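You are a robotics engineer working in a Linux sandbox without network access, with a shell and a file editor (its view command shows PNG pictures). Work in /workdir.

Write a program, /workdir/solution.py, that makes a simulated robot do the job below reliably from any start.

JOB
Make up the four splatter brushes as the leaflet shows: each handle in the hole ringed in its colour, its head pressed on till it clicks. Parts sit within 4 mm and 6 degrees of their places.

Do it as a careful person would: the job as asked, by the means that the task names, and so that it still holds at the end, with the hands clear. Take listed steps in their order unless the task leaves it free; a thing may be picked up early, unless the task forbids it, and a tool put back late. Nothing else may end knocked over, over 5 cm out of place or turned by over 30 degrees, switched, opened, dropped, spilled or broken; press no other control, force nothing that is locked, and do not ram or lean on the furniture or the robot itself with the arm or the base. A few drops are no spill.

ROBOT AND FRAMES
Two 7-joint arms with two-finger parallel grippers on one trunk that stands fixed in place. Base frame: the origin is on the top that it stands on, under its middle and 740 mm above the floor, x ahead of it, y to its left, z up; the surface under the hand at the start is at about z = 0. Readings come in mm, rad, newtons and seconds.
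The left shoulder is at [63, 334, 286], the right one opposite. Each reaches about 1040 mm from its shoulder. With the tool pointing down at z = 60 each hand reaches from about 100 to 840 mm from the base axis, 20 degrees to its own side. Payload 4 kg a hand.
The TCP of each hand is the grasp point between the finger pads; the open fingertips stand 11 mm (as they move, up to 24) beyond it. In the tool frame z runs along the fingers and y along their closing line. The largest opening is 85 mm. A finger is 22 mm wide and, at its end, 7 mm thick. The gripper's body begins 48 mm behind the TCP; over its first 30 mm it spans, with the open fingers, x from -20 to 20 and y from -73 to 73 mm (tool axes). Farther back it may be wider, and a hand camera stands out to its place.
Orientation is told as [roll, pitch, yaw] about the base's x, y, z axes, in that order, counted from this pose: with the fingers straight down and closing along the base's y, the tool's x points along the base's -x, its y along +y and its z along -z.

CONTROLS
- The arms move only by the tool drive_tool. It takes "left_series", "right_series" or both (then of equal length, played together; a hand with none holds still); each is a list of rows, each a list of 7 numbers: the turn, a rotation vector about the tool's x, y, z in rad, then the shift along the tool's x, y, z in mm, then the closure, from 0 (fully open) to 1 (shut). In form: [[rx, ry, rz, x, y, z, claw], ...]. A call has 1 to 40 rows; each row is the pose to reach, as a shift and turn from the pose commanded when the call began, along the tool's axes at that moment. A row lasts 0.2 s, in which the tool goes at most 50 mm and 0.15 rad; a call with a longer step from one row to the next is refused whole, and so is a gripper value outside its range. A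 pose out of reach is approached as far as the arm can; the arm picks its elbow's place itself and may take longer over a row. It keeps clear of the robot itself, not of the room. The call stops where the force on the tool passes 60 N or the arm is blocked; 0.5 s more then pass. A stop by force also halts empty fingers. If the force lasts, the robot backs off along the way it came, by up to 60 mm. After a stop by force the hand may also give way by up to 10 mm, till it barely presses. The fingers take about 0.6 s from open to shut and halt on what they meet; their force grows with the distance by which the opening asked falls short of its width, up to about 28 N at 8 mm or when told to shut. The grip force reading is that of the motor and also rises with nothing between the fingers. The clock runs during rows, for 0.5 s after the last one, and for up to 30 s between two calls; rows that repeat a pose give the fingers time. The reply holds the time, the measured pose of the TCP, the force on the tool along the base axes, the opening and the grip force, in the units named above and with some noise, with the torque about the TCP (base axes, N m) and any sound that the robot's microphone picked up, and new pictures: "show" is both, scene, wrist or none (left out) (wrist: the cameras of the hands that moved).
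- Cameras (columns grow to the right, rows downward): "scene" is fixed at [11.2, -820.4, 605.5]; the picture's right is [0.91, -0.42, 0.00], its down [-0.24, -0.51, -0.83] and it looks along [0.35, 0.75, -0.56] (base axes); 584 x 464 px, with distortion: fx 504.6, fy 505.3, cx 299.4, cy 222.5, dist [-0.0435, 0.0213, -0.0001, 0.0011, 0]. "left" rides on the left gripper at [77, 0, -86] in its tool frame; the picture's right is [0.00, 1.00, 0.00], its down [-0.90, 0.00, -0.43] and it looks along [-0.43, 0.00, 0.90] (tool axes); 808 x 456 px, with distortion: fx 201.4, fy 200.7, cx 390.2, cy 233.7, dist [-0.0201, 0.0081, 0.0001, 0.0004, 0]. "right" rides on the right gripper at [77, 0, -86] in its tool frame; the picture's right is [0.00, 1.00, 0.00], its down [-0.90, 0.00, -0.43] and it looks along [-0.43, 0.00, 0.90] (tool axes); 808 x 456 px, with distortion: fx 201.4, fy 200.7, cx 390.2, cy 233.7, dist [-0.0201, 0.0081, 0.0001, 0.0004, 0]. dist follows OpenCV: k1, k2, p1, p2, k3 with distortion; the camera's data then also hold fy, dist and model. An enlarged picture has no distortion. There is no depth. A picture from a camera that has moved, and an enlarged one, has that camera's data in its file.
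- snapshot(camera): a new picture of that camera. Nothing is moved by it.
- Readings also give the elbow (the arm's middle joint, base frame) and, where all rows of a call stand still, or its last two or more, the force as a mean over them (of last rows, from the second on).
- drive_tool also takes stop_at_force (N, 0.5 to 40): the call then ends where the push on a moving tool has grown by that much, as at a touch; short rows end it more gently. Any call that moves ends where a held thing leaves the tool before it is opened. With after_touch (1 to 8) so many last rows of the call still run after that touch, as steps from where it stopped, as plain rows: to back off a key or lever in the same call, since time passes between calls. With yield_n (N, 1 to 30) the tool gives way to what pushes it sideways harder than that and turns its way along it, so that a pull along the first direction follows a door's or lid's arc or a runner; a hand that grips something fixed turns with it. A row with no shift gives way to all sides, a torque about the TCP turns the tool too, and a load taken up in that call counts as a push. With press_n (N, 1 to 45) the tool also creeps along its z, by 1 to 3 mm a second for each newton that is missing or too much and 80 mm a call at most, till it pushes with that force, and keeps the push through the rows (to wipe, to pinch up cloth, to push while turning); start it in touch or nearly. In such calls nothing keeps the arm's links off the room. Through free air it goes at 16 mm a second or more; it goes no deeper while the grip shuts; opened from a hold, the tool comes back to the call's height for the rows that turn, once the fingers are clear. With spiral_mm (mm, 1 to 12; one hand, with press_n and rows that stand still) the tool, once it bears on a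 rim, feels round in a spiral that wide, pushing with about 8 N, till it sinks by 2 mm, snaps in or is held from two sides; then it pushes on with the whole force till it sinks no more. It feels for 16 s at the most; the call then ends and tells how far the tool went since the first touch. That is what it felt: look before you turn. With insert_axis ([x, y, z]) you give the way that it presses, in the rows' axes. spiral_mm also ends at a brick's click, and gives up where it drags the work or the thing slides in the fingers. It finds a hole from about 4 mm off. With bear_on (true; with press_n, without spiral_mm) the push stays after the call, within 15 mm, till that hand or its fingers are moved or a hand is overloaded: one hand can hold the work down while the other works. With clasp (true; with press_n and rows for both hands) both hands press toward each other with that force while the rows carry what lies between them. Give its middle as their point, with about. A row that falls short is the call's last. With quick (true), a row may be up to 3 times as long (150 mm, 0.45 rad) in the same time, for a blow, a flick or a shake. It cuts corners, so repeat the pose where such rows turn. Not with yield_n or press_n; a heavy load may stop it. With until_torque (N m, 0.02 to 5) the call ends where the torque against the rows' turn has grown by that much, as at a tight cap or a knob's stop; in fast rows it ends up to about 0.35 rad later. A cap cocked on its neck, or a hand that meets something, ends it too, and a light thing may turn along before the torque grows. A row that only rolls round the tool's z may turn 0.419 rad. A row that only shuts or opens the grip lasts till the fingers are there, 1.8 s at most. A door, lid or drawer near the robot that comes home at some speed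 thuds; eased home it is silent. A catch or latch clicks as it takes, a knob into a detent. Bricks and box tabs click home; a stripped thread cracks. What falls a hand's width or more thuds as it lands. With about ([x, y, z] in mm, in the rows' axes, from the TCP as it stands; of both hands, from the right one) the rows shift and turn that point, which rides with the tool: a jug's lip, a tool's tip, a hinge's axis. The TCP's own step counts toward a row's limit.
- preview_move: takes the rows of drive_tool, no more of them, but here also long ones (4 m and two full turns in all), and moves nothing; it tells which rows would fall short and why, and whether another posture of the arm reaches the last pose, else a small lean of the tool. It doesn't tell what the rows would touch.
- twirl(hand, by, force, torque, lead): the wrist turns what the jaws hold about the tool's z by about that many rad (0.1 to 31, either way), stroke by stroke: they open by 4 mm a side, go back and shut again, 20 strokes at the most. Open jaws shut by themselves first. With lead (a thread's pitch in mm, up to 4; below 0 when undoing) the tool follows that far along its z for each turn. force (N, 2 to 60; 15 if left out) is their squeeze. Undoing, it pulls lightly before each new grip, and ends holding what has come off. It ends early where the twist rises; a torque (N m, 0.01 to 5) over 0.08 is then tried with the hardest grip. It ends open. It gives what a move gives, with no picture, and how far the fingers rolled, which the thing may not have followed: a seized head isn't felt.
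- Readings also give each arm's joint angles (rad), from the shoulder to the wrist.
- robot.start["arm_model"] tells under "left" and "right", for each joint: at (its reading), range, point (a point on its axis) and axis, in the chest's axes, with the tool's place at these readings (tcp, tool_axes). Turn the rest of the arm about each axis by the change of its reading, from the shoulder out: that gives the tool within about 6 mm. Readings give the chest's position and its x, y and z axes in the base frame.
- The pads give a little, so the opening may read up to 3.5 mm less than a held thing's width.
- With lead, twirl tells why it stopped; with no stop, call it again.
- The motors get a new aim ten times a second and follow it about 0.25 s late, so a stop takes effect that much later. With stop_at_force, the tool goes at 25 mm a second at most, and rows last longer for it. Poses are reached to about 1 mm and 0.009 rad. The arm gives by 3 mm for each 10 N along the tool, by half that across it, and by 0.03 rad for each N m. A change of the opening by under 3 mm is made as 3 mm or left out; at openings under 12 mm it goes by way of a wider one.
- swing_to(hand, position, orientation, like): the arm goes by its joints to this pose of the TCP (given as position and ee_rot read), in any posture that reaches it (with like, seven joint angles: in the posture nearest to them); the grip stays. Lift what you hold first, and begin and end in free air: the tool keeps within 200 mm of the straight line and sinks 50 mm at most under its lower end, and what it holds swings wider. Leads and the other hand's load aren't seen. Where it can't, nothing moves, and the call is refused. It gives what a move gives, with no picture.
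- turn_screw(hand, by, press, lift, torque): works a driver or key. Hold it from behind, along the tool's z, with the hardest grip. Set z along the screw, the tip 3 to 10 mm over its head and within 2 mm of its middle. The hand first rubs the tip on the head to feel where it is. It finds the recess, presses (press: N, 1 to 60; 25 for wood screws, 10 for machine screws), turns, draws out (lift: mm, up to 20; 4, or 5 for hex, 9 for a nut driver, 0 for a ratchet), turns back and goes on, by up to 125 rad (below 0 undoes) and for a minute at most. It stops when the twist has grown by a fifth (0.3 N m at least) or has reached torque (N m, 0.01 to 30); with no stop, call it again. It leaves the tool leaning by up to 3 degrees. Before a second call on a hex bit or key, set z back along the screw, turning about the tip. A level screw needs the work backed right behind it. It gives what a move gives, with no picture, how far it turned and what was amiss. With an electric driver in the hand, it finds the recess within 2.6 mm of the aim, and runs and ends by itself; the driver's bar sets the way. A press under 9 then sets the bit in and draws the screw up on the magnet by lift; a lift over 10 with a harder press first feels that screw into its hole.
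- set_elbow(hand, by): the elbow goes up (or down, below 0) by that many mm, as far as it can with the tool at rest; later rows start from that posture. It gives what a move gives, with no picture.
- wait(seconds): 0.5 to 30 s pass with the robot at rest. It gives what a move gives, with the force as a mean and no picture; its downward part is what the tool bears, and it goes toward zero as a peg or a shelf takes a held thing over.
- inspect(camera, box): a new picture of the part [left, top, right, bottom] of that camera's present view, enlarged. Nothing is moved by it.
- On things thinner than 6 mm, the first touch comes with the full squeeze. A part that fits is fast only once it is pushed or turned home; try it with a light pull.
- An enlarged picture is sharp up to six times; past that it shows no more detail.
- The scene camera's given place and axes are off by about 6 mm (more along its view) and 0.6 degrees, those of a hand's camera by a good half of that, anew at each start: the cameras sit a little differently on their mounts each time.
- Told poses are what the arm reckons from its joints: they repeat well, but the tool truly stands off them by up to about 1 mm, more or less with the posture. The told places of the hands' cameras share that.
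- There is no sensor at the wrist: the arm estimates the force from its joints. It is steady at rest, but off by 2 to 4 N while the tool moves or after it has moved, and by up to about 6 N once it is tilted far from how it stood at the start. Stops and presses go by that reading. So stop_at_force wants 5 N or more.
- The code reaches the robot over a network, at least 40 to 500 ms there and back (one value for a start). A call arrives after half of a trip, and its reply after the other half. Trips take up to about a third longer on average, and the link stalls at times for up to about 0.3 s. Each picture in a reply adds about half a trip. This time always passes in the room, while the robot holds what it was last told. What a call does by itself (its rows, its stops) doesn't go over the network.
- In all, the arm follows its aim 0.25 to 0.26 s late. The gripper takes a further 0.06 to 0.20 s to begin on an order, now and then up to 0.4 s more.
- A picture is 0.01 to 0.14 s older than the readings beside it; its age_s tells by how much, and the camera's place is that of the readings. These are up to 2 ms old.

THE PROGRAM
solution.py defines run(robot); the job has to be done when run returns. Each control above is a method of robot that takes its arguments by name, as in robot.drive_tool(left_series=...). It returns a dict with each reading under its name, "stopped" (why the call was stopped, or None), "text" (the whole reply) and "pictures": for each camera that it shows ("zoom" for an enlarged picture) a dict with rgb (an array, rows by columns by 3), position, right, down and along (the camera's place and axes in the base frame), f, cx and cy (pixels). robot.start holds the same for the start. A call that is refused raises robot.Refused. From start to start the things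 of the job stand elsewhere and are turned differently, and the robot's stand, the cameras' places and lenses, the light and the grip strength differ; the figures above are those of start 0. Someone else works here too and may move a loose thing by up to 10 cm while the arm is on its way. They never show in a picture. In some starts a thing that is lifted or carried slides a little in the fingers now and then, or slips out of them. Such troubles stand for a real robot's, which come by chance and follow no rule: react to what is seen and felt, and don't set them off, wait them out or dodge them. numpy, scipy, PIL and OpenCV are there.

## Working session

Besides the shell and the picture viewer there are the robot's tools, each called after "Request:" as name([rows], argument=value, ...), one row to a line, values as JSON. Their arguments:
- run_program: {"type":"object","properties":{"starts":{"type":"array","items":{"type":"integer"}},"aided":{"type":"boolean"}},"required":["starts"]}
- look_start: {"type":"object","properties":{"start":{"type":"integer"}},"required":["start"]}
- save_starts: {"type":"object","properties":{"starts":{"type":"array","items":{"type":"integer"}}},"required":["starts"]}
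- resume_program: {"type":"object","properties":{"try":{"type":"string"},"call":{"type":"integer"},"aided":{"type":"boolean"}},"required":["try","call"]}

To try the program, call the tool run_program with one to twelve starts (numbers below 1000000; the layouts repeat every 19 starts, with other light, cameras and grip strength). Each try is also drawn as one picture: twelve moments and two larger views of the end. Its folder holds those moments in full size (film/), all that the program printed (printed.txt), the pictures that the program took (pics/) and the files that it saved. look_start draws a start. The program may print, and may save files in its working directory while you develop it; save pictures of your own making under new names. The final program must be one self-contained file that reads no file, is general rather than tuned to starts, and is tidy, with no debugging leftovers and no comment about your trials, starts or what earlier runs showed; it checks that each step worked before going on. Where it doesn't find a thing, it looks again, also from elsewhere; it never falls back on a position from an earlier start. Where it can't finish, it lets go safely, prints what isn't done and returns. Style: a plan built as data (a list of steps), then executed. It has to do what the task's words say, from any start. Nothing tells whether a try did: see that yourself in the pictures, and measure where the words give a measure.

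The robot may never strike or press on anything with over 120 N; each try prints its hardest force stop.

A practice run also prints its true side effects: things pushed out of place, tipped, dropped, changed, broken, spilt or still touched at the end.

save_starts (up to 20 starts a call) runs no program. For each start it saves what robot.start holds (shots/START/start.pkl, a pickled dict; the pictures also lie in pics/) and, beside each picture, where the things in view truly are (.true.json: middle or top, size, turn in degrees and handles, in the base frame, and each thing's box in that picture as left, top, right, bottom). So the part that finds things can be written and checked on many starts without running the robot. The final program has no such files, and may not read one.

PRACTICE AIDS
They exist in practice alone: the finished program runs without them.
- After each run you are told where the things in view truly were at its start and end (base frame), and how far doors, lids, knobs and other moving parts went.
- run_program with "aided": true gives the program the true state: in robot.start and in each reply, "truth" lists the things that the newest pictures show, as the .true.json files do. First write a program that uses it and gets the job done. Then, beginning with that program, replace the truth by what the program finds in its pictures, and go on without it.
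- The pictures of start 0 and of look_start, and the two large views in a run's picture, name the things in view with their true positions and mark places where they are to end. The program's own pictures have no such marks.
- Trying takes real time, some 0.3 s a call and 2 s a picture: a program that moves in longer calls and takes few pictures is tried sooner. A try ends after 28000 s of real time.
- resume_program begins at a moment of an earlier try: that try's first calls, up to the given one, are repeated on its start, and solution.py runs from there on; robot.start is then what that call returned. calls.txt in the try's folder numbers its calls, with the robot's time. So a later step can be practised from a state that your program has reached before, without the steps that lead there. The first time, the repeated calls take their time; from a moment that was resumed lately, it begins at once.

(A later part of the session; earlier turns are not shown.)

```bash
cd /workdir && ls && ls runs | tail -20 && wc -l src/*.py && tail -60 runs/069_start356/log.txt
```

```text
dev
old
pics
runs
shots
solution.py
src
src_v1
start0
view
064_start354
065_start400
065_start401
065_start402
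065_start403
065_start404
065_start405
065_start406
065_start407
065_start408
065_start409
065_start410
065_start411
066_start411
067_start411
068_start411
069_start355
069_start356
069_start362
069_start364
  145 src/a_head.py
  134 src/b_shapes.py
  197 src/c_fit.py
  163 src/d_survey.py
  276 src/e_arm.py
  160 src/f_cell.py
  107 src/g_holds.py
  231 src/h_look.py
  349 src/i_work.py
  135 src/j_plan.py
 1897 total
[1413 p472 4903s] spot stencil [ 0.05 -0.01  0.02] at [ 659.5 -631.5   21.2] tilt 87.1 yaw -180.0 err [ -81.5 -221.5   12.2] true tilt 89 yaw -77.0
[1419 p475 4925s] spot round [0.02 0.04 0.05] at [ 582.6 -628.9   12.3] tilt 87.1 yaw 179.5 err [ 275.6 -318.9   -0.7] true tilt 107 yaw 57.0
[1427 p478 4957s] spot fan [0.13 0.14 0.07] at [327.5 -15.4  31.6] tilt 0.0 yaw 82.7 err [  3.5 208.6  20.6] true tilt 86 yaw 68.0
[1435 p481 4985s] spot stencil [0.07 0.04 0.04] at [ 527.3 -628.4   17.8] tilt 83.4 yaw 179.8 err [-213.7 -218.4    8.8] true tilt 89 yaw -77.0
[1441 p484 5006s] spot stencil [0.04 0.03 0.03] at [ 509.2 -646.7   32.6] tilt 0.0 yaw 0.0 err [-231.8 -236.7   23.6] true tilt 89 yaw -77.0
[1448 p487 5033s] spot stencil [ 0.06 -0.05 -0.04] at [  74.5 -651.2   15.1] tilt 89.3 yaw 89.9 err [-666.5 -241.2    6.1] true tilt 89 yaw -77.0
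[1461 p490 5072s] spot round [ 0.08 -0.01  0.12] at [271.2   6.6  29.6] tilt 95.4 yaw -26.1 err [-35.8 316.6  16.6] true tilt 107 yaw 57.0
[1473 p494 5114s] follow stand [0.35 0.36 1.09] at [299.4 -20.7   0.2] tilt 0.0 yaw -114.7 err [-1.6 -0.7] true tilt 0 yaw -115.0
[1482 p497 5152s] spot fan [0.22 0.32 0.14] at [ 322.6 -224.    11.5] tilt 85.5 yaw 66.6 err [-1.4 -0.   0.5] true tilt 86 yaw 68.0
[1488 p500 5174s] spot round [0.15 0.23 0.41] at [ 306.5 -309.5   13.2] tilt 106.3 yaw -138.1 err [-0.5  0.5  0.2] true tilt 107 yaw 57.0
[1497 p503 5209s] spot stencil [ 0.01 -0.06 -0.  ] at [ 748.8 -643.1    8.2] tilt 98.5 yaw -93.0 err [   7.8 -233.1   -0.8] true tilt 89 yaw -77.0
[1508 p506 5246s] spot stencil [0.11 0.08 0.05] at [303.5  76.8  38.3] tilt 95.7 yaw -23.4 err [-437.5  486.8   29.3] true tilt 89 yaw -77.0
[1514 p509 5271s] spot stencil [0.12 0.01 0.06] at [284.5  30.9  30.2] tilt 101.7 yaw -22.5 err [-456.5  440.9   21.2] true tilt 89 yaw -77.0
[1521 p512 5298s] spot stencil [ 0.13 -0.02 -0.02] at [294.1   1.3  28.2] tilt 180.0 yaw 180.0 err [-446.9  411.3   19.2] true tilt 89 yaw -77.0
Trouble while trying to press the stencil head onto the blue handle: the stencil head is nowhere to be seen
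[1531 p514 5331s] follow stand [0.42 0.42 1.82] at [299.  -20.8   0.1] tilt 0.0 yaw -114.9 err [-2.  -0.8] true tilt 0 yaw -115.0
[1540 p517 5360s] spot stencil [ 0.04 -0.06 -0.04] at [ 538.6 -639.8   -1.2] tilt 89.9 yaw 90.1 err [-202.4 -229.8  -10.2] true tilt 89 yaw -77.0
[1547 p520 5385s] spot stencil [ 0.05 -0.   -0.02] at [ 100.2 -651.2   15.1] tilt 89.1 yaw -90.2 err [-640.8 -241.2    6.1] true tilt 89 yaw -77.0
[1557 p523 5419s] spot fan [-0.71  0.13  0.04] at [312.2  34.9  63. ] tilt 90.3 yaw -25.6 err [-11.8 258.9  52. ] true tilt 86 yaw 68.0
[1564 p526 5444s] spot stencil [0.07 0.04 0.04] at [ 552.7 -630.3   19.6] tilt 80.9 yaw -179.6 err [-188.3 -220.3   10.6] true tilt 89 yaw -77.0
[1572 p529 5473s] spot fan [0.06 0.14 0.12] at [280.6 -29.5  13.4] tilt 91.9 yaw -89.0 err [-43.4 194.5   2.4] true tilt 86 yaw 68.0
[1580 p532 5501s] spot stencil [0.03 0.02 0.01] at [ 464.6 -642.1   16. ] tilt 95.2 yaw -91.3 err [-276.4 -232.1    7. ] true tilt 89 yaw -77.0
[1587 p535 5527s] spot stencil [-0.   -0.05 -0.05] at [ 145.2 -644.1   17.1] tilt 97.1 yaw 91.3 err [-595.8 -234.1    8.1] true tilt 89 yaw -77.0
[1593 p538 5551s] spot round [0.   0.02 0.02] at [ 429.6 -626.5   17.6] tilt 80.3 yaw 179.7 err [ 122.6 -316.5    4.6] true tilt 107 yaw 57.0
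[1603 p542 5596s] follow stand [0.32 0.32 0.51] at [300.2 -19.9   0.1] tilt 0.0 yaw -114.5 err [-0.8  0.1] true tilt 0 yaw -115.0
[1610 p545 5623s] spot fan [0.26 0.41 0.2 ] at [ 322.7 -223.9   11.6] tilt 85.5 yaw 66.6 err [-1.3  0.1  0.6] true tilt 86 yaw 68.0
[1619 p548 5660s] spot round [0.03 0.28 0.5 ] at [ 306.9 -309.5   13.5] tilt 106.6 yaw -139.9 err [-0.1  0.5  0.5] true tilt 107 yaw 57.0
[1628 p551 5694s] spot stencil [0.04 0.01 0.01] at [ 142.6 -632.6   15.5] tilt 89.8 yaw 169.9 err [-598.4 -222.6    6.5] true tilt 89 yaw -77.0
[1638 p554 5728s] spot stencil [ 0.14  0.13 -0.03] at [293.8  18.7  22.8] tilt 180.0 yaw 180.0 err [-447.2  428.7   13.8] true tilt 89 yaw -77.0
[1646 p557 5759s] spot stencil [ 0.12  0.1  -0.05] at [333.3  -2.4  57.5] tilt 91.3 yaw 157.2 err [-407.7  407.6   48.5] true tilt 89 yaw -77.0
[1653 p560 5784s] spot stencil [ 0.03 -0.04 -0.02] at [ 247.5 -661.4   22.5] tilt 90.1 yaw -0.1 err [-493.5 -251.4   13.5] true tilt 89 yaw -77.0
[1659 p563 5806s] spot stencil [-0.02 -0.04 -0.04] at [ 190.5 -641.9    7.3] tilt 95.3 yaw -92.4 err [-550.5 -231.9   -1.7] true tilt 89 yaw -77.0
[1670 p566 5841s] spot stencil [ 0.06 -0.81 -0.01] at [324.6  84.9  54.5] tilt 89.0 yaw -114.5 err [-416.4  494.9   45.5] true tilt 89 yaw -77.0
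[1678 p569 5866s] upright stencil 0.09 at [312.3   7.2 143.2] tilt 4.2 yaw -114.7 err [-428.7  417.2  134.2] true tilt 89 yaw -77.0
[1685 p572 5885s] spot fan [-0.42 -0.02 -0.86] at [298.2  39.5  61.3] tilt 107.3 yaw -164.3 err [-25.8 263.5  50.3] true tilt 86 yaw 68.0
[1702 p576 5947s] follow stand [0.49 0.5  0.47] at [300.7 -20.7  -0.2] tilt 0.0 yaw -114.5 err [-0.3 -0.7] true tilt 0 yaw -115.0
[1713 p579 5993s] spot round [0.18 0.24 0.42] at [ 306.7 -309.4   13.3] tilt 106.6 yaw -140.0 err [-0.3  0.6  0.3] true tilt 107 yaw 57.0
[1719 p582 6016s] spot fan [0.23 0.36 0.17] at [ 322.7 -224.    11.5] tilt 85.6 yaw 66.5 err [-1.3 -0.   0.5] true tilt 86 yaw 68.0
[1728 p585 6047s] spot stencil [0.1  0.05 0.05] at [304.8  74.7  30.1] tilt 90.1 yaw -24.3 err [-436.2  484.7   21.1] true tilt 89 yaw -77.0
[1735 p588 6074s] spot stencil [ 0.13 -0.   -0.  ] at [234.6 -89.5  23.1] tilt 89.8 yaw -24.8 err [-506.4  320.5   14.1] true tilt 89 yaw -77.0
[1741 p591 6096s] spot stencil [0.17 0.16 0.03] at [233.3 -93.1  26.2] tilt 92.4 yaw 155.5 err [-507.7  316.9   17.2] true tilt 89 yaw -77.0
[1747 p594 6119s] spot fan [ 0.09  0.1  -0.03] at [271.7 -22.3  35.8] tilt 97.5 yaw -102.6 err [-52.3 201.7  24.8] true tilt 86 yaw 68.0
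[1755 p597 6148s] spot stencil [0.12 0.08 0.06] at [295.1  52.5  29.7] tilt 89.0 yaw 155.9 err [-445.9  462.5   20.7] true tilt 89 yaw -77.0
[1762 p600 6174s] spot stencil [0.14 0.08 0.13] at [276.8  11.7  29.6] tilt 89.5 yaw -25.0 err [-464.2  421.7   20.6] true tilt 89 yaw -77.0
[1769 p603 6201s] spot stencil [ 0.14 -0.04 -0.83] at [301.1  -7.7  29.3] tilt 180.0 yaw 180.0 err [-439.9  402.3   20.3] true tilt 89 yaw -77.0
[1774 p605 6218s] follow stand [0.41 0.42 1.42] at [299.3 -21.4   0.1] tilt 0.0 yaw -114.5 err [-1.7 -1.4] true tilt 0 yaw -115.0
[1781 p608 6244s] spot round [0.18 0.24 0.43] at [ 306.1 -309.9   13.4] tilt 106.7 yaw -139.8 err [-0.9  0.1  0.4] true tilt 107 yaw 57.0
[1787 p611 6267s] spot fan [0.25 0.34 0.17] at [ 322.8 -224.1   10.9] tilt 85.2 yaw 66.6 err [-1.2 -0.1 -0.1] true tilt 86 yaw 68.0
[1794 p614 6296s] spot stencil [ 0.01 -0.04 -0.03] at [  82.7 -641.     5.2] tilt 90.5 yaw -90.5 err [-658.3 -231.    -3.8] true tilt 89 yaw -77.0
[1805 p617 6332s] spot fan [0.13 0.14 0.06] at [309.6  36.8  55.5] tilt 89.6 yaw 152.5 err [-14.4 260.8  44.5] true tilt 86 yaw 68.0
[1814 p620 6360s] spot stencil [0.15 0.06 0.05] at [302.7 -10.9  28.1] tilt 180.0 yaw 180.0 err [-438.3  399.1   19.1] true tilt 89 yaw -77.0
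[1821 p623 6387s] spot stencil [ 0.05  0.02 -0.01] at [ 543.3 -629.    16. ] tilt 82.7 yaw 179.2 err [-197.7 -219.     7. ] true tilt 89 yaw -77.0
Trouble while trying to press the stencil head onto the blue handle: the stencil head is nowhere to be seen
Not done: press the stencil head onto the blue handle
Not done: press the fan head onto the black handle
Not done: press the round head onto the yellow handle
Not done: check the flat brush once more
Not done: check the stencil brush once more
Not done: check the fan brush once more
END 1827 calls 624 pics 6416.1 s; cpu 943
```

```bash
cd /workdir && cp old/final_v2.py solution.py && cat src/a_head.py src/d_survey.py
```

```text
"""Make up the four splatter brushes.

Each handle goes butt first into the hole ringed in its colour; then the flat,
stencil, fan and round heads are pressed onto them in the leaflet's order.
Lengths are in mm, angles in rad, places in the base frame unless said otherwise.
"""
import contextlib
import copy
import itertools
import re
from collections import Counter
from dataclasses import dataclass, replace

import cv2
import numpy as np
from scipy import ndimage
from scipy.optimize import least_squares
from scipy.sparse.csgraph import dijkstra
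from scipy.spatial.transform import Rotation

UP = np.array([0.0, 0.0, 1.0])
TOOL_DOWN = np.diag([-1.0, 1.0, -1.0])


class Trouble(Exception):
    """A step did not go as planned."""


class OutOfReach(Trouble):
    """The arm has no posture for what it was to do."""


class DeadEnd(Trouble):
    """A part cannot be found or gripped, though every way was tried."""


# ---------------------------------------------------------------- geometry

def unit(v):
    v = np.asarray(v, float)
    return v / np.maximum(np.linalg.norm(v, axis=-1, keepdims=True), 1e-9)


def turn(vector):
    return Rotation.from_rotvec(vector).as_matrix()


def turn_between(a, b):
    """Rotation vector, in the base frame, that takes the axes a to the axes b."""
    return Rotation.from_matrix(b @ np.swapaxes(a, -1, -2)).as_rotvec()


def axes_from(z, x):
    z = unit(z)
    x = unit(x - z * np.dot(x, z))
    return np.column_stack([x, np.cross(z, x), z])


def heading(angle):
    return np.array([np.cos(angle), np.sin(angle), 0.0])


def cross(a, b):
    return a[..., [1, 2, 0]] * b[..., [2, 0, 1]] - a[..., [2, 0, 1]] * b[..., [1, 2, 0]]


def angle_between(a, b):
    return float(np.arccos(np.clip(np.dot(unit(a), unit(b)), -1, 1)))


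@dataclass(frozen=True)
class Pose:
    p: np.ndarray
    R: np.ndarray

    def __matmul__(self, other):
        return Pose(self.p + self.R @ other.p, self.R @ other.R)

    def inverse(self):
        return Pose(-self.R.T @ self.p, self.R.T)

    def out(self, points):
        return np.asarray(points, float) @ self.R.T + self.p

    def into(self, points):
        return (np.asarray(points, float) - self.p) @ self.R

    def shifted(self, by):
        return Pose(self.p + by, self.R)

    def along(self, length):
        return self.p + length * self.axis

    @property
    def axis(self):
        return self.R[:, 2]


def level(x, y, z, yaw):
    return Pose(np.array([x, y, z], float), turn(yaw * UP))


def is_upright(pose):
    return pose.axis[2] > 0.9


def yaw_of(pose):
    return float(np.arctan2(pose.R[1, 0], pose.R[0, 0]))


@dataclass(frozen=True)
class Block:
    """An obstacle: a box about a pose, padded all round."""
    pose: Pose
    half: tuple
    padding: float = 0.0

    def at(self, frame):
        return replace(self, pose=frame @ self.pose)

    def distance(self, points):
        beyond = np.abs(self.pose.into(points)) - self.half
        outside = np.sqrt((np.maximum(beyond, 0) ** 2).sum(-1))
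        return outside + np.minimum(beyond.max(-1), 0) - self.padding

    def hides(self, eye, points):
        eye, half = self.pose.into(eye), np.add(self.half, self.padding)
        shares = (np.array([[-half], [half]]) - eye) / (self.pose.into(points) - eye + 1e-9)
        enter, leave = shares.min(0).max(-1), shares.max(0).min(-1)
        return (enter < np.minimum(leave, 1)) & (leave > 0)


def box(middle, half, padding=0.0):
    return Block(level(*middle, 0), half, padding)


def rod(a, b, radius):
    a, b = np.asarray(a, float), np.asarray(b, float)
    return Block(Pose((a + b) / 2, axes_from(b - a, np.array([0.53, 0.67, 0.51]))),
                 (0, 0, np.linalg.norm(b - a) / 2), radius)


def clearance(blocks, centres, radii=0.0):
    """Least distance between the blocks and each row of balls."""
    return np.min([(block.distance(centres) - radii).min(-1) for block in blocks], axis=0)


# ---------------------------------------------------------------- finding things by their colours

def ramp(value, low, high):
    return np.clip((value - low) / (high - low), 0, 1)


def tints(rgb):
    """Log brightness, and red and blue against green."""
    r, g, b = np.moveaxis(np.log(rgb + 8), -1, 0)
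    return np.stack([(r + g + b) / 3, r - g, b - g], -1)


def colours(tint):
    """How much each pixel looks like each material, from its tint against the green mat's."""
    light, warm, cool = np.moveaxis(tint, -1, 0)
    red, blue = ramp(warm, 0.5, 0.8), ramp(cool - warm, 0.3, 0.6)
    yellow = ramp(-cool, 0.45, 0.65) * (1 - red)
    plain = (1 - red) * (1 - blue) * (1 - yellow)
    mat = 1 - ramp(np.hypot(warm, cool), 0.05, 0.1)
    return {"red": red, "blue": blue, "yellow": yellow, "mat": mat, "thing": 1 - mat,
            "black": plain * (1 - mat) * ramp(-light, 0.3, 0.55) * ramp(cool, -0.2, -0.08),
            "wood": plain * ramp(warm - cool, 0.3, 0.45),
            "metal": plain * ramp(0.65 * warm + 0.76 * cool, 0.035, 0.08) * ramp(light, -0.45, -0.15)}


def patch(colour, height, x, half, rim, weight=1.0):
    """Stamp rows (colour, height, x, half size, weight) for a rectangle that stands out from its rim."""
    outer = np.add(half, rim)
    share = np.prod(half) / (np.prod(outer) - np.prod(half))
    return [(colour, height, x, half, weight * (1 + share)), (colour, height, x, outer, -weight * (1 + share))]


def slab_stamp(half):
    """A wooden rectangle: the band inside its edge against the band outside."""
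    return patch("wood", 8, 0, half, 10) + patch("wood", 8, 0, np.subtract(half, 12), 12, -0.7)


def handle_stamp(colour, height):
    return patch(colour, height, 0, (47, 6), 12) + patch("metal", height, 53, (6, 3.5), 7, 0.25)


STAMPS = {
    "leaflet": [("metal", 5, 12, (12, 210), 1.0), ("thing", 5, -12, (12, 235), -1.0)],
    "stand": [row for colour, x in RINGS.items() for row in patch(colour, RING_TOP, x, (15, 15), 9, 0.25)],
    "rack": slab_stamp((80, 110)),
    "board": slab_stamp((75, 85)),
}


class Chart:
    """The colours in some views, laid flat on a grid; only what is seen against the table's top counts."""

    def __init__(self, views, xs, ys, top, mat=None):
        self.views, self.pitch, self.top = views, xs[1] - xs[0], top
        self.grid = np.stack(np.meshgrid(xs, ys, [0.0], indexing="ij"), -1)[:, :, 0]
        self.tints = [tints(cv2.GaussianBlur(view.rgb, (0, 0), 0.7)) for view in views]
        self.mat = self.mat_tint() if mat is None else mat
        self.colours = [colours((tint - self.mat).astype(np.float32)) for tint in self.tints]
        self.shown = [view.clear_of(view.screens) for view in views]

    def mat_tint(self):
        samples = []
        for view, tint in zip(self.views, self.tints):
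            pixels = view.project(self.grid)
            near = np.linalg.norm(self.grid - view.camera.p * [1, 1, 0], axis=-1) < 250
            samples.append(view.sample(tint, pixels)[view.holds(pixels) & near])
        samples = np.vstack(samples)
        return np.median(samples[samples[:, 1] < np.median(samples[:, 1])], axis=0)

    def hide(self, blocks):
        """Leave out the pixels that show these blocks."""
        self.shown = [shown * view.clear_of(blocks) for view, shown in zip(self.views, self.shown)]

    def layer(self, colour, height):
        points, total, weights = self.grid + height * UP, 0.0, 1e-6
        for view, found, shown in zip(self.views, self.colours, self.shown):
            pixels, back = view.project(points), unit(view.camera.p - points)
            on_top = self.top.distance(points - height * back / back[..., 2:]) < 1
            weight = on_top * view.holds(pixels) * view.sample(shown, pixels) * back[..., 2] ** 8
            total, weights = total + weight * view.sample(found[colour], pixels), weights + weight
        return (total / weights).astype(np.float32)

    def bare_mat(self):
        """The places on the mat, and how far round each it is bare."""
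        mat = cv2.GaussianBlur(self.layer("mat", 0), (0, 0), 1) > 0.4
        room = self.pitch * ndimage.distance_transform_edt(np.pad(mat, 1))[1:-1, 1:-1]
        places, room = self.grid[::6, ::6].reshape(-1, 3), room[::6, ::6].ravel()
        if room.max() < 50:
            raise Trouble("the mat is not in view")
        return places[room > 12], room[room > 12]

    def match(self, stamp, yaws):
        """The best pose of a stamp on the chart and how well it fits."""
        layers = {row[:2]: self.layer(*row[:2]) for row in stamp}
        reach = int(max(np.hypot(abs(row[2]) + row[3][0], row[3][1]) for row in stamp) / self.pitch) + 1
        x, y = np.mgrid[-reach:reach + 1, -reach:reach + 1] * self.pitch
        best = (-np.inf, None)
        for yaw in yaws:
            u, v = x * np.cos(yaw) + y * np.sin(yaw), y * np.cos(yaw) - x * np.sin(yaw)
            kernels = dict.fromkeys(layers, 0.0)
            for colour, height, middle, half, weight in stamp:
                inside = ramp(np.minimum(half[0] - np.abs(u - middle), half[1] - np.abs(v)) / self.pitch, -0.5, 0.5)
                kernels[colour, height] += weight * inside / inside.sum()
            fit = sum(cv2.filter2D(layers[key], -1, kernels[key], borderType=cv2.BORDER_CONSTANT) for key in layers)
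            cell = np.unravel_index(fit.argmax(), fit.shape)
            best = max(best, (float(fit[cell]), level(*self.grid[cell], yaw)), key=lambda found: found[0])
        return best[::-1]

    def find(self, stamp, low, high):
        pose, _ = self.match(stamp, np.arange(low, high, 0.13))
        return self.match(stamp, yaw_of(pose) + np.linspace(-0.075, 0.075, 7))

    def spottiness(self, colour, height):
        """Where there is a spot of this colour and of a ferrule's size."""
        layer, size = self.layer(colour, height), 1 / self.pitch
        return cv2.GaussianBlur(layer, (0, 0), 6 * size) - 1.6 * cv2.GaussianBlur(layer, (0, 0), 25 * size)

    def spots(self, colour, least, height=13.0):
        """The places of the spots of a colour, the clearest first."""
        clear = self.spottiness(colour, height)
        peaks = (clear == ndimage.maximum_filter(clear, int(22 / self.pitch) | 1)) & (clear > least)
        return list(self.grid[peaks][np.argsort(-clear[peaks])] + height * UP)


def lying(point, anchor, yaw, dip=0.0):
    """The pose of a part that lies with the place anchor mm up its axis at a point."""
    axis = np.cos(dip) * heading(yaw) - np.sin(dip) * UP
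    return Pose(point - anchor * axis, axes_from(axis, heading(yaw + np.pi / 2)))


def fit_part(part, pose, views, spread, swing, reaches, spacing=1.2):
    """Fit a head or handle that may shift and turn in every way, but keeps level if it stands on the mat or a board."""
    tilts = [swing * pose.R[:, 0], swing * pose.R[:, 1]]
    if abs(pose.axis[2]) > 0.99 and pose.along(part.length / 2)[2] < 45:
        pose, tilts = Pose(pose.p, axes_from(pose.axis * UP, pose.R[:, 0])), []
    basis = freedoms(spread * np.eye(3), tilts + [1.5 * swing * pose.axis] * part.bladed)
    return fit_outline(part, pose, views, basis, pose.along(0.45 * part.length), reaches, spacing)


def shaken_fit(part, pose, views):
    """A close fit, started afresh from poses round about so that it does not rest on a wrong edge."""
    best = fit_part(part, pose, views, 2.0, 0.08, (3,))
    rolls = [level(0, 0, 0, roll) for roll in np.arange(1, 8) * np.pi / 8] * part.bladed
    tips = [Pose(25 * (UP - turn(way) @ UP), turn(way)) for way in 0.09 * np.vstack([np.eye(3)[:2], -np.eye(3)[:2]])]
    for shakes in (rolls, [level(0, 0, 2.5, 0), level(0, 0, -2.5, 0)] + tips, [level(0, 0, 0, 0)]):
        best = best_of([best] + [fit_part(part, best[0] @ shake, views, 1.0, 0.07, (2,)) for shake in shakes])
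    return best


def best_fit(part, guesses, views):
    """Fit a part roughly from each guess, and closely from the best of them."""
    fits = sorted((fit_part(part, guess, views, 4.0, 0.17, (7, 3), 2.5) for guess in guesses), key=lambda fit: -fit[1])
    pose, _ = best_of(fit_part(part, pose, views, 2.0, 0.08, (3,)) for pose, _ in fits[:3])
    return shaken_fit(part, pose, views)


def tint_along(pose, views, low, high):
    """The usual tint of a part over a stretch of its axis."""
    points = pose.along(np.linspace(low, high, 12)[:, None])
    samples = [view.sample(cv2.blur(view.rgb, (9, 9)), view.project(points)[None])[0] for view in views]
    return np.median(tints(np.vstack(samples)), axis=0)
```

```bash
cd /workdir && cat src/f_cell.py src/h_look.py
```

```text
# ---------------------------------------------------------------- the workplace

TABLE = box((400, 0, -50), (3000, 3000, 50))
TRUNK = (rod((0, 0, 0), (0, 0, 75), 62), box((-110, 0, 400), (75, 110, 400)))
UNSEEN = box((500, 0, 0), (380, 700, 280))
CLOSE_UP = 85.0
PARKING = ((260, 640, 420), (360, 560, 420), (140, 700, 440))


def down_at(point, yaw=0.0, roll=0.0):
    return Pose(np.array(point, float), turn([roll, 0, 0]) @ turn(yaw * UP) @ TOOL_DOWN)


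@dataclass(frozen=True)
class Way:
    """Poses for the tool to pass through in straight lines; for work on a part: above it, near, there, away."""
    poses: tuple
    cost: float = 0.0
    opening: float = FULL_OPENING

    @property
    def there(self):
        return self.poses[2]


def choose(arm, ways, blocks, margin, limit=np.inf, later=lambda way: 0.0):
    """The cheapest way under a limit that the arm can follow: its cost, the way and the posture to begin it in.

    later tells what a way will cost in the moves that come after it.
    """
    best = (limit, None, None)
    for way in sorted(ways, key=lambda way: way.cost):
        if way.cost + 0.6 < best[0]:
            posture, strain = arm.reach(way.poses, blocks, hand_balls(way.opening), margin=margin)
            cost = way.cost + 0.3 * strain
            if cost < best[0]:
                best = min(best, (cost + later(way), way, posture), key=lambda choice: choice[0])
    return best


class Cell:
    """The two arms, what is known of the things, and safe ways to move among them.

    places: the poses of the things, without the part in the hand; bare: the mat as last seen;
    far, right: the x and the y that the table is known to reach, with a wall just behind its far edge;
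    fitted: handles seen in their holes and heads pressed home; misses: failed tries to grip each part;
    awkward: places that allowed no useful hold; mishaps: what is worth another try, a failed fit included.
    """

    def __init__(self, robot):
        self.arms = {hand: Arm(robot, hand) for hand in ("left", "right")}
        self.working = self.arms["left"]
        self.places, self.bare = {}, None
        self.far = self.right = 0.0
        self.fitted, self.misses, self.awkward = set(), Counter(), []
        self.troubles, self.upset, self.surveyed = 0, False, False
        self.mishaps = (Trouble, robot.Refused, ValueError)

    def other(self, arm):
        return self.arms["left" if arm.hand == "right" else "right"]

    def use(self, arm):
        """Give an arm the table to itself."""
        self.park(self.other(arm))
        self.working = arm
        return arm

    def handy(self, arm, point):
        """Give the table to this arm, unless the other is much nearer to a point or alone can look at it."""
        def distance(either):
            return np.linalg.norm(point - either.chain.points[1]) - 150 * (either is arm)

        near, far = sorted(self.arms.values(), key=distance)
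        return self.use(near if self.lookout(near, point) is not None else far)

    def in_stand(self):
        """The parts that stand in the stand or on a handle there."""
        return [name for name, pose in self.places.items() if name not in FIXTURES and is_upright(pose)
                and (np.abs(self.places["stand"].into(pose.p)[:2]) < (117, 31)).all()]

    def place_stand(self, stand):
        """Note a new place of the stand, and of what stands in it."""
        stand = Pose(stand.p * [1, 1, 0], stand.R)
        for name in self.in_stand():
            self.places[name] = stand @ self.places["stand"].inverse() @ self.places[name]
        self.places["stand"] = stand

    def note_mat(self, spots, room):
        """Note where the mat is bare, and how far it shows the table to reach."""
        self.bare, (x, y, _), room = (spots, room), spots[room > 40].T, room[room > 40]
        self.far, self.right = max(self.far, *(x + room)), min(self.right, *(y - room))

    @property
    def top(self):
        """The table, less a narrow rim."""
        return box((self.far - 1005, self.right + 1005, -50), (1000, 1000, 50))

    def blocks(self, *names):
        return [block for name, pose in self.places.items() if name in names for block in SHAPES[name].blocks(pose)]

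    def things(self, without=()):
        beyond = box((self.far + 220, 0, 500), (200, 900, 500)) if "leaflet" in self.places else UNSEEN
        return [TABLE, *TRUNK, *self.blocks(*set(SHAPES) - set(without)), beyond]

    def obstacles(self, arm):
        return self.things() + self.other(arm).blocks()

    def travel(self, arm, posture):
        for stop in arm.route(posture, self.obstacles(arm), arm.balls()):
            arm.swing(stop)

    def go(self, arm, ways, margin=6.0, **options):
        """Swing to the beginning of the best of some ways, and return that way."""
        _, way, posture = choose(arm, ways, self.obstacles(arm), margin, **options)
        if way is None:
            raise OutOfReach(f"the {arm.hand} hand cannot get there")
        self.travel(arm, posture)
        return way

    def park(self, arm):
        spots = [np.array(spot) * [1, arm.side, 1] for spot in PARKING]
        if min(np.linalg.norm(arm.pose.p - spot) for spot in spots) > 20:
            self.go(arm, [Way((down_at(spot, arm.side * 1.0),), 5.0 * rank) for rank, spot in enumerate(spots)])
        arm.parked = arm.blocks()

    def lookout(self, arm, point, height=CLOSE_UP):
        """A posture with the hand above a point and room to roll the wrist all round, if the arm has one."""
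        balls = arm.balls()
        outer = balls[(balls[:, :2] != 0).any(1) | (balls[:, 2] > 0)]
        swept = [np.column_stack([outer[:, :3] @ turn(roll * UP), outer[:, 3]]) for roll in np.arange(0.52, 6.2, 0.52)]
        blocks = self.things() + self.other(arm).parked
        away = unit((point - arm.chain.points[1]) * [1, 1, 0])
        sides = (away, -away, heading(np.pi), cross(UP, away), cross(away, UP))
        leans = [np.zeros(3)] + [size * side for size in (0.3, 0.55) for side in sides]
        choices = itertools.product(leans, (0, 50, 110))
        for lean, more in sorted(choices, key=lambda choice: 200 * np.linalg.norm(choice[0]) + choice[1]):
            R = turn(cross(UP, lean)) @ down_at(point, np.arctan2(-arm.pose.R[1, 0], -arm.pose.R[0, 0])).R
            pose = Pose(point - (height + more) * R[:, 2], R)
            posture, _ = arm.reach([pose], blocks, np.vstack([balls, *swept]), margin=15.0, spare=0.25)
            if posture is not None:
                return posture
        return None

    def views(self, arm, point, span, rolls=(-2.1, 0.0, 2.1), height=CLOSE_UP):
        """Close pictures of a point from several sides, got by rolling the wrist above it."""
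        def screened(roll):
            p, R, _, _ = arm.chain.forward(np.r_[posture[:6], roll])
            eye = Pose(p[0], R[0]).out(arm.mount.p)
            return any(block.hides(eye, point) for block in self.blocks("leaflet"))

        posture, views = self.lookout(arm, point, height), []
        if posture is None:
            raise OutOfReach(f"the {arm.hand} hand cannot look there")
        for roll in sorted(rolls, reverse=bool(arm.posture[6] > 0)):
            nearby = np.clip(roll + np.array([0, 0.5, -0.5, 1, -1, 1.5, -1.5]), -2.7, 2.7)
            self.travel(arm, np.r_[posture[:6], min(nearby, key=screened)])
            views.append(arm.look(point, span))
        return views


# ---------------------------------------------------------------- looking for the things

# Sets of places to look from; y counts towards the looking arm's own side.
LOOKOUTS = (((350, 230, 400), (350, -230, 400)),
            ((540, 450, 380), (400, 380, 380), (330, 60, 420), (400, -180, 380)),
            ((540, 330, 400), (310, 420, 380), (300, 140, 440), (310, -200, 360)))
LEAST_MATCH = {"leaflet": 0.55, "stand": 0.18, "rack": 0.35, "board": 0.3}
LEAST_FIT, FAINT_FIT = 0.2, 0.15
HAIR_TINTS = {"flat": (-0.78, 0.63, -0.48), "stencil": (-0.12, 0.21, -0.18),
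              "fan": (-0.14, 0.25, -0.24), "round": (-1.05, 0.26, -0.01)}


def label(name):
    return f"{name} handle" if name in RINGS else f"{name} head" if name in HEADS else name


def overview(cell, arm, attempt):
    """Wide pictures of the whole table, from other places after each failure."""
    cell.use(arm)
    spots, views = np.array(LOOKOUTS[(cell.troubles + attempt) % len(LOOKOUTS)]) * [1, arm.side, 1], []
    for spot in sorted(spots, key=lambda spot: spot[1] * np.sign(-arm.pose.p[1])):
        cell.go(arm, [Way((down_at(spot, 0, -arm.side * lean),), 20 * lean) for lean in (0, 0.3, 0.5)])
        view = arm.zoom([arm.lens["cx"] - 235, 0, arm.lens["cx"] + 235, 265])
        views.append(view.behind(SHAPES[arm.load].blocks(arm.pose @ arm.held) if arm.load else []))
    return views


def table_chart(views, top, hidden=()):
    chart = Chart(views, np.arange(70, 820, 3.0), np.arange(-719, 560, 3.0), top)
    chart.hide([*hidden, *(rod((60, y, 0), (60, y, 250), 48) for y in (-330, 330))])
    return chart


def follow_stand(cell, arm, sighting, views):
    """Keep the stand's known place unless wide views show it elsewhere; then measure it from close by."""
    last, ends = cell.places["stand"], [[-90, 0, 0], [90, 0, 0]]
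    fits = [fit_level(FIXTURES["stand"], pose, views, 3.0, (5, 3), spacing=2.5) for pose in (last, sighting)]
    pose, fit = best_of([(fits[0][0], fits[0][1] + 0.05), fits[1]])
    note("follow", "stand", (fits[0][1], fits[1][1], np.abs(pose.out(ends) - last.out(ends)).max()), pose)  #dbg
    if fit > FAINT_FIT and np.abs(pose.out(ends) - last.out(ends)).max() > 4:
        cell.place_stand(pose)
        views = cell.views(arm, pose.out(RING_TOP * UP), 250, height=150)
        cell.place_stand(fit_level(FIXTURES["stand"], pose, views, 3.0, (6, 3))[0])


def find_fixtures(cell, arm, views):
    chart = table_chart(views, TABLE)
    cell.note_mat(*chart.bare_mat())
    arm.mat, chart.top = chart.mat, cell.top
    for name, low, high in (("leaflet", -0.6, 0.6), ("stand", 0, 2 * np.pi), ("rack", 0, np.pi), ("board", 0, np.pi)):
        pose, match = chart.find(STAMPS[name], low, high)
        if name != "leaflet":
            pose, _ = fit_level(SHAPES[name], pose, views, 5.0, (10, 4), spacing=2.5)
        note("fixture", name, match, pose)  #dbg
        if name == "stand" and name in cell.places:
            follow_stand(cell, arm, pose, views)
        elif match > LEAST_MATCH[name]:
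            cell.places[name] = pose
        if name in cell.places:
            chart.hide(cell.blocks(name))
        elif name in ("leaflet", "stand"):
            raise Trouble(f"the {name} is not in view")
    cell.far = max(cell.far, *cell.places["leaflet"].out(BEHIND_LEAFLET)[:, 0])


def handle_guess(chart, colour, heights):
    """The pose of a lying handle that best matches a chart, and how well."""
    def best_at(height):
        pose, match = chart.find(handle_stamp(colour, height), 0, 2 * np.pi)
        return lying(pose.p + height * UP, SHOULDER / 2, yaw_of(pose)), match

    return best_of(map(best_at, heights))


def survey(cell, arm, attempt=0):
    """Note where the fixtures and the loose handles are; returns a chart that shows the loose heads."""
    views = overview(cell, arm, attempt)
    find_fixtures(cell, arm, views)
    hidden = cell.blocks("leaflet", *cell.in_stand()) + BLACK_FOOT.blocks(cell.places["stand"])
    chart = table_chart(views, cell.top, hidden)
    for colour in RINGS:
        if colour not in (arm.load, *cell.in_stand()):
            cell.places.pop(colour, None)
            guess, match = handle_guess(chart, colour, (25, 9, 59))
            note("sighted", colour, match, guess)  #dbg
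            if match > 0.4:
                cell.places[colour] = guess
    return chart


def calibrate(cell, hand):
    """Find the stand, and from its rings how the hand's camera sits on its mount."""
    arm = cell.arms[hand]
    cell.places.pop("stand", None)
    find_fixtures(cell, arm, overview(cell, arm, 0))
    middle = cell.places["stand"].out(RING_TOP * UP)
    views = cell.views(arm, middle, 250, height=75) + cell.views(arm, middle, 250, rolls=(-1.0, 1.2), height=200)
    arm.mount, stand = true_mount(views, CAMERA, cell.places["stand"])
    cell.place_stand(stand)
    note("calibrated", "stand", 0, stand)  #dbg
    return True


def chart_about(cell, arm, views, point, half, pitch):
    steps = np.arange(-half, half, pitch)
    return Chart(views, point[0] + steps, point[1] + steps, cell.top, arm.mat)


def examine_handle(cell, arm, colour, spot):
    """Look closely for a handle that lies or leans, and note its pose if it is there."""
    views = cell.views(arm, spot, 140)
    chart = chart_about(cell, arm, views, spot, 85, 2.0)
    chart.hide(BLACK_FOOT.blocks(cell.places["stand"]))
    guess, _ = handle_guess(chart, colour, (7, 16, 25, 40, 59))
    yaw = np.arctan2(*guess.axis[1::-1])
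    guesses = [lying(guess.along(SHOULDER / 2 + way * along), SHOULDER / 2 + along, yaw + np.arccos(way), dip)
               for way in (1, -1) for dip in (0, -0.3, 0.3, -0.6, 0.6) for along in ((0, -28, 28) if dip else (0,))]
    pose, _ = best_fit(HANDLE, guesses, views)
    pose, fit = best_fit(HANDLE, [pose @ level(0, 0, slide, 0) for slide in (0, -8, 8, -16, 16)], views)
    body, spigot = (colours(tint_along(pose, views, *stretch) - arm.mat) for stretch in ((10, 85), (98, 104)))
    note("examine", colour, (fit, body[colour], spigot["metal"]), pose)  #dbg
    if fit > LEAST_FIT and body[colour] > 0.5 and spigot["metal"] > 0.3:
        cell.places[colour] = pose


def head_fit(arm, name, ferrule, spot, views):
    """The pose about a ferrule in which a head best explains the views, and how well its outline and hair agree."""
    guesses = [lying(ferrule, 16, yaw, 0.15) for yaw in np.arange(12) * np.pi / 6]
    guesses += [level(*point[:2], 0, yaw) for point in (ferrule, spot) for yaw in (0, np.pi / 2)]
    if name == "stencil":  # Its hair is cut flat, so it can stand on it.
        guesses += [Pose(np.r_[point[:2], HEADS[name].length], TOOL_DOWN) for point in (ferrule, spot)]
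    pose, fit = best_fit(HEADS[name], guesses, views)
    # A standing ferrule mirrors the mat, so less of its outline shows, and the roots of its hair are hidden.
    gain, stretch = (1.25, (41, 50)) if is_upright(pose) else (1.0, (36, 45))
    spread = np.array([0.45, 0.09, 0.1]) + 0.16 * np.abs(HAIR_TINTS[name])
    off = (tint_along(pose, views, *stretch) - arm.mat - HAIR_TINTS[name]) / spread
    note("kind", name, (fit, *off), pose)  #dbg
    return pose, gain * fit - 0.02 * (off ** 2).sum()


def room_about(cell, points):
    """How far some points are from anything that a head could rest on, and from anything that it cannot be in."""
    perches = [TABLE, *cell.blocks("stand", "rack", "board", *RINGS)]
    solids = cell.things(without=("rack", "board", *HEADS, *RINGS))
    return [clearance(blocks, points[..., None, :]) for blocks in (perches, solids)]


def shiniest(cell, chart, spot):
    """The place near a spot that looks most like a ferrule, and how much."""
    heights = np.array([9, 17, 33, 61])
    places = chart.grid + heights[:, None, None, None] * UP
    off, (drop, gap) = np.linalg.norm((places - spot)[..., :2], axis=-1), room_about(cell, places)
    likely = ((off < 33) & (drop < 20) & (gap > 2)) * np.exp(-0.5 * (off / 35) ** 2)
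    shine = likely * [chart.spottiness("metal", height) for height in heights]
    return places.reshape(-1, 3)[shine.argmax()], shine.max()


def examine_spot(cell, arm, spot):
    """Look closely at a spot, and note which heads are there and how they lie."""
    views = cell.views(arm, spot, 100)
    chart = chart_about(cell, arm, views, spot, 51, 1.5)
    kinds = [name for name in HEADS if name not in cell.in_stand()]
    for least_shine in (-np.inf, 0.16, 0.16, 0.16)[:len(kinds)]:
        ferrule, shine = shiniest(cell, chart, spot)
        note("shine", "flat", shine, level(*ferrule, 0))  #dbg
        if shine < least_shine:
            return
        fits = {name: head_fit(arm, name, ferrule, spot, views) for name in kinds}
        name = max(kinds, key=lambda name: fits[name][1])
        pose, fit = fits[name]
        note("spot", name, [fit[1] for fit in fits.values()], pose)  #dbg
        drops, gaps = room_about(cell, pose.along(np.array([[16], [0], [50]])))
        if fit < LEAST_FIT or drops.min() > 20 or gaps[0] < 3:
            return
        cell.places[name] = pose
        kinds.remove(name)
        chart.hide(cell.blocks(name))
        views = [view.behind(cell.blocks(name)) for view in views]


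def examine(cell, arm, name):
    """Look closely where a part was last seen; it is forgotten unless it is still about there."""
    part, last = SHAPES[name], cell.places[name]
    spot = last.along(part.length - 30 if is_upright(last) else 50 if name in RINGS else 16)
    arm = cell.handy(arm, spot)
    if is_upright(last):
        views = cell.views(arm, spot, 85)
        screens = cell.blocks("stand", *set(cell.in_stand()) - {name, *RINGS})
        pose, fit = shaken_fit(part, last, [view.behind(screens) for view in views])
        note("upright", name, fit, pose)  #dbg
        if fit > FAINT_FIT and pose.axis[2] > 0.98:
            cell.places[name] = pose
            return
    del cell.places[name]
    if name in RINGS:
        examine_handle(cell, arm, name, spot)
    else:
        examine_spot(cell, arm, spot)


def search_heads(cell, arm, chart, name, afresh):
    """Examine each clear spot of metal that no known head explains, and fainter spots till the head is found."""
    seen = [cell.places[head].along(16) for head in HEADS if head in cell.places and not afresh]
    clear = chart.spots("metal", 0.4)[:6]
    faint = [spot for spot in chart.spots("thing", 0.1) if clearance(cell.things()[1:], spot[None]) > 12]
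    doubtful = faint[:3] + chart.spots("metal", 0.1)[:10]
    for rank, spot in enumerate(clear + doubtful):
        wanted = name not in cell.places or rank < len(clear) and set(HEADS) - set(cell.in_stand())
        if wanted and all(np.linalg.norm(spot - point) > 25 for point in seen):
            seen.append(spot)
            with contextlib.suppress(OutOfReach):
                examine_spot(cell, cell.handy(arm, spot), spot)


def locate(cell, arm, name, seat):
    """Make sure where a part is now; one that is not on the table may have dropped into its seat."""
    for attempt in range(4):
        if attempt or name not in cell.places or not cell.surveyed:
            chart = survey(cell, cell.other(arm) if attempt == 2 else arm, attempt)
            if name in HEADS:
                search_heads(cell, arm, chart, name, afresh=attempt > 0)
            cell.surveyed = True
        if attempt == 1:
            cell.places.setdefault(name, seat)
        if name in cell.places:
            examine(cell, arm, name)
        if name in cell.places:
            return cell.places[name]
    raise DeadEnd(f"the {label(name)} is nowhere to be seen")
```

```bash
cd /workdir && cat dev/t57.py; cat dev/ov.py; grep -n "fixture\|planted\|PLANT\|Trouble" runs/069_start356/log.txt | head -60; cat dev/faults6.py
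```

```text
"""overviews of aided runs through the new find_fixtures"""
exec(open("/workdir/dev/common.py").read())
def note(tag,name,values,pose):
    if tag=='fixture': GOT[name]=(values,pose)
def follow_stand(*a): pass
class A: load=None
for r in sys.argv[1:]:
  for f in sorted(glob.glob(f'/workdir/runs/{r}*/data.pkl')):
    D=pickle.load(open(f,'rb')); groups=[]; last=-9
    for k,p in enumerate(D['pics']):
        if p['tool'][0][2]>330 and abs(p['f']-341)<12:
            if k!=last+1: groups.append([])
            groups[-1].append(p); last=k
    cell=Cell.__new__(Cell); cell.places={}; cell.far=cell.right=0.0; out=[]
    for g in groups[:1]+groups[1:2]+groups[3:][-3:]:
        V=[]
        for p in g:
            p=dict(p); p['rgb']=cv2.imdecode(p['png'],1)[:,:,::-1]
            V.append(View(p,Pose(*p['camera']),Pose(*p['tool']),[b.at(Pose(*p['tool'])) for b in finger_blocks(p['w'])]))
        GOT={}; far0=cell.far
        try: find_fixtures(cell,A(),V)
        except Trouble as e: out.append(str(e)); continue
        T=g[-1]['truth']; e=[]
        for n,(m,P) in GOT.items():
            c=P.out([97,0,0]) if n=='leaflet' else P.p
            e.append('%s%.2f/%.0f'%(n[0],m,np.linalg.norm((c-T[n]['centre'])[:2]) if n in T else -1))
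        out.append(' '.join(e)+' far%.0f r%.0f'%(cell.far,cell.right))
    print(f.split('/')[-2][-3:],int(f.split('/')[-2].split('start')[1])%19,' | '.join(out),flush=True)
exec(open("/workdir/dev/common.py").read())
def loadr(r):
    D=pickle.load(open(glob.glob(f'/workdir/runs/{r}*/data.pkl')[0],'rb'))
    class L(dict):
        def __missing__(s,k):
            p=dict(D['pics'][k]); p['rgb']=cv2.imdecode(p['png'],1)[:,:,::-1]
            s[k]=View(p,Pose(*p['camera']),Pose(*p['tool']),[b.at(Pose(*p['tool'])) for b in finger_blocks(p['w'])]); return s[k]
    D['V']=L(); return D
if __name__=='__main__':
    D=loadr(sys.argv[1]); ims=[]
    for k in map(int,sys.argv[4:]):
        v=D['V'][k]; im=bgr(v)
        for n in D['notes']:
            if n['pic']==k and n['tag'] in('gauge','ring','spigot','pregrasp','examine','spot','upright','check'): draw(v,SHAPES[n['name']],Pose(*n['pose']),col=(0,255,0),im=im)
        cv2.putText(im,str(k),(3,18),0,.7,(0,255,255),2); ims.append(im)
    mont(ims,int(sys.argv[2]),int(sys.argv[3]),'/workdir/view/m.png')
46:Trouble while trying to press the flat head onto the red handle: FAULT flat left at [ 724. -479.    8.] axis [-0.9  0.5 -0.1] far 767 right -653
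74:Trouble while trying to press the stencil head onto the blue handle: FAULT stencil left at [ 751. -407.    9.] axis [-1.  -0.2 -0. ] far 781 right -653
110:Trouble while trying to press the stencil head onto the blue handle: the stencil head is nowhere to be seen
138:Trouble while trying to press the stencil head onto the blue handle: the stencil head is nowhere to be seen
168:Trouble while trying to press the stencil head onto the blue handle: the stencil head is nowhere to be seen
180:Trouble while trying to press the stencil head onto the blue handle: no free way for the arm
216:Trouble while trying to press the stencil head onto the blue handle: the stencil head is nowhere to be seen
254:Trouble while trying to press the stencil head onto the blue handle: the stencil head is nowhere to be seen

FAULT = {}
_put_aside, _free_spots, _stand = put_aside, free_spots, places_to_stand
def put_aside(cell, arm):
    global free_spots, places_to_stand
    name = arm.load
    if name not in HEADS or name in FAULT: return _put_aside(cell, arm)
    FAULT[name] = 1
    rng = np.random.default_rng(int(abs(arm.pose.p[0] * 100)) % 10000)
    hi = cell.places["leaflet"].p[1] - 265
    spots = [np.array([cell.far - rng.uniform(15, 70), rng.uniform(cell.right + 30, hi), 0]) for _ in range(3)]
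    if rng.random() < 0.25: spots = [np.array([rng.uniform(200, 600), cell.right + rng.uniform(28, 45), 0]) for _ in range(3)]
    free_spots = lambda *a: [(10.0 * k, s) for k, s in enumerate(spots)]
    if rng.random() < 0.65: places_to_stand = lambda *a: []
    try: _put_aside(cell, arm)
    finally: free_spots, places_to_stand = _free_spots, _stand
    p = cell.places.pop(name)
    cell.troubles -= 1 + int(rng.integers(2))
    raise Trouble("FAULT %s left at %s axis %s far %.0f right %.0f" % (name, np.round(p.along(16)), np.round(p.axis, 1), cell.far, cell.right))
```

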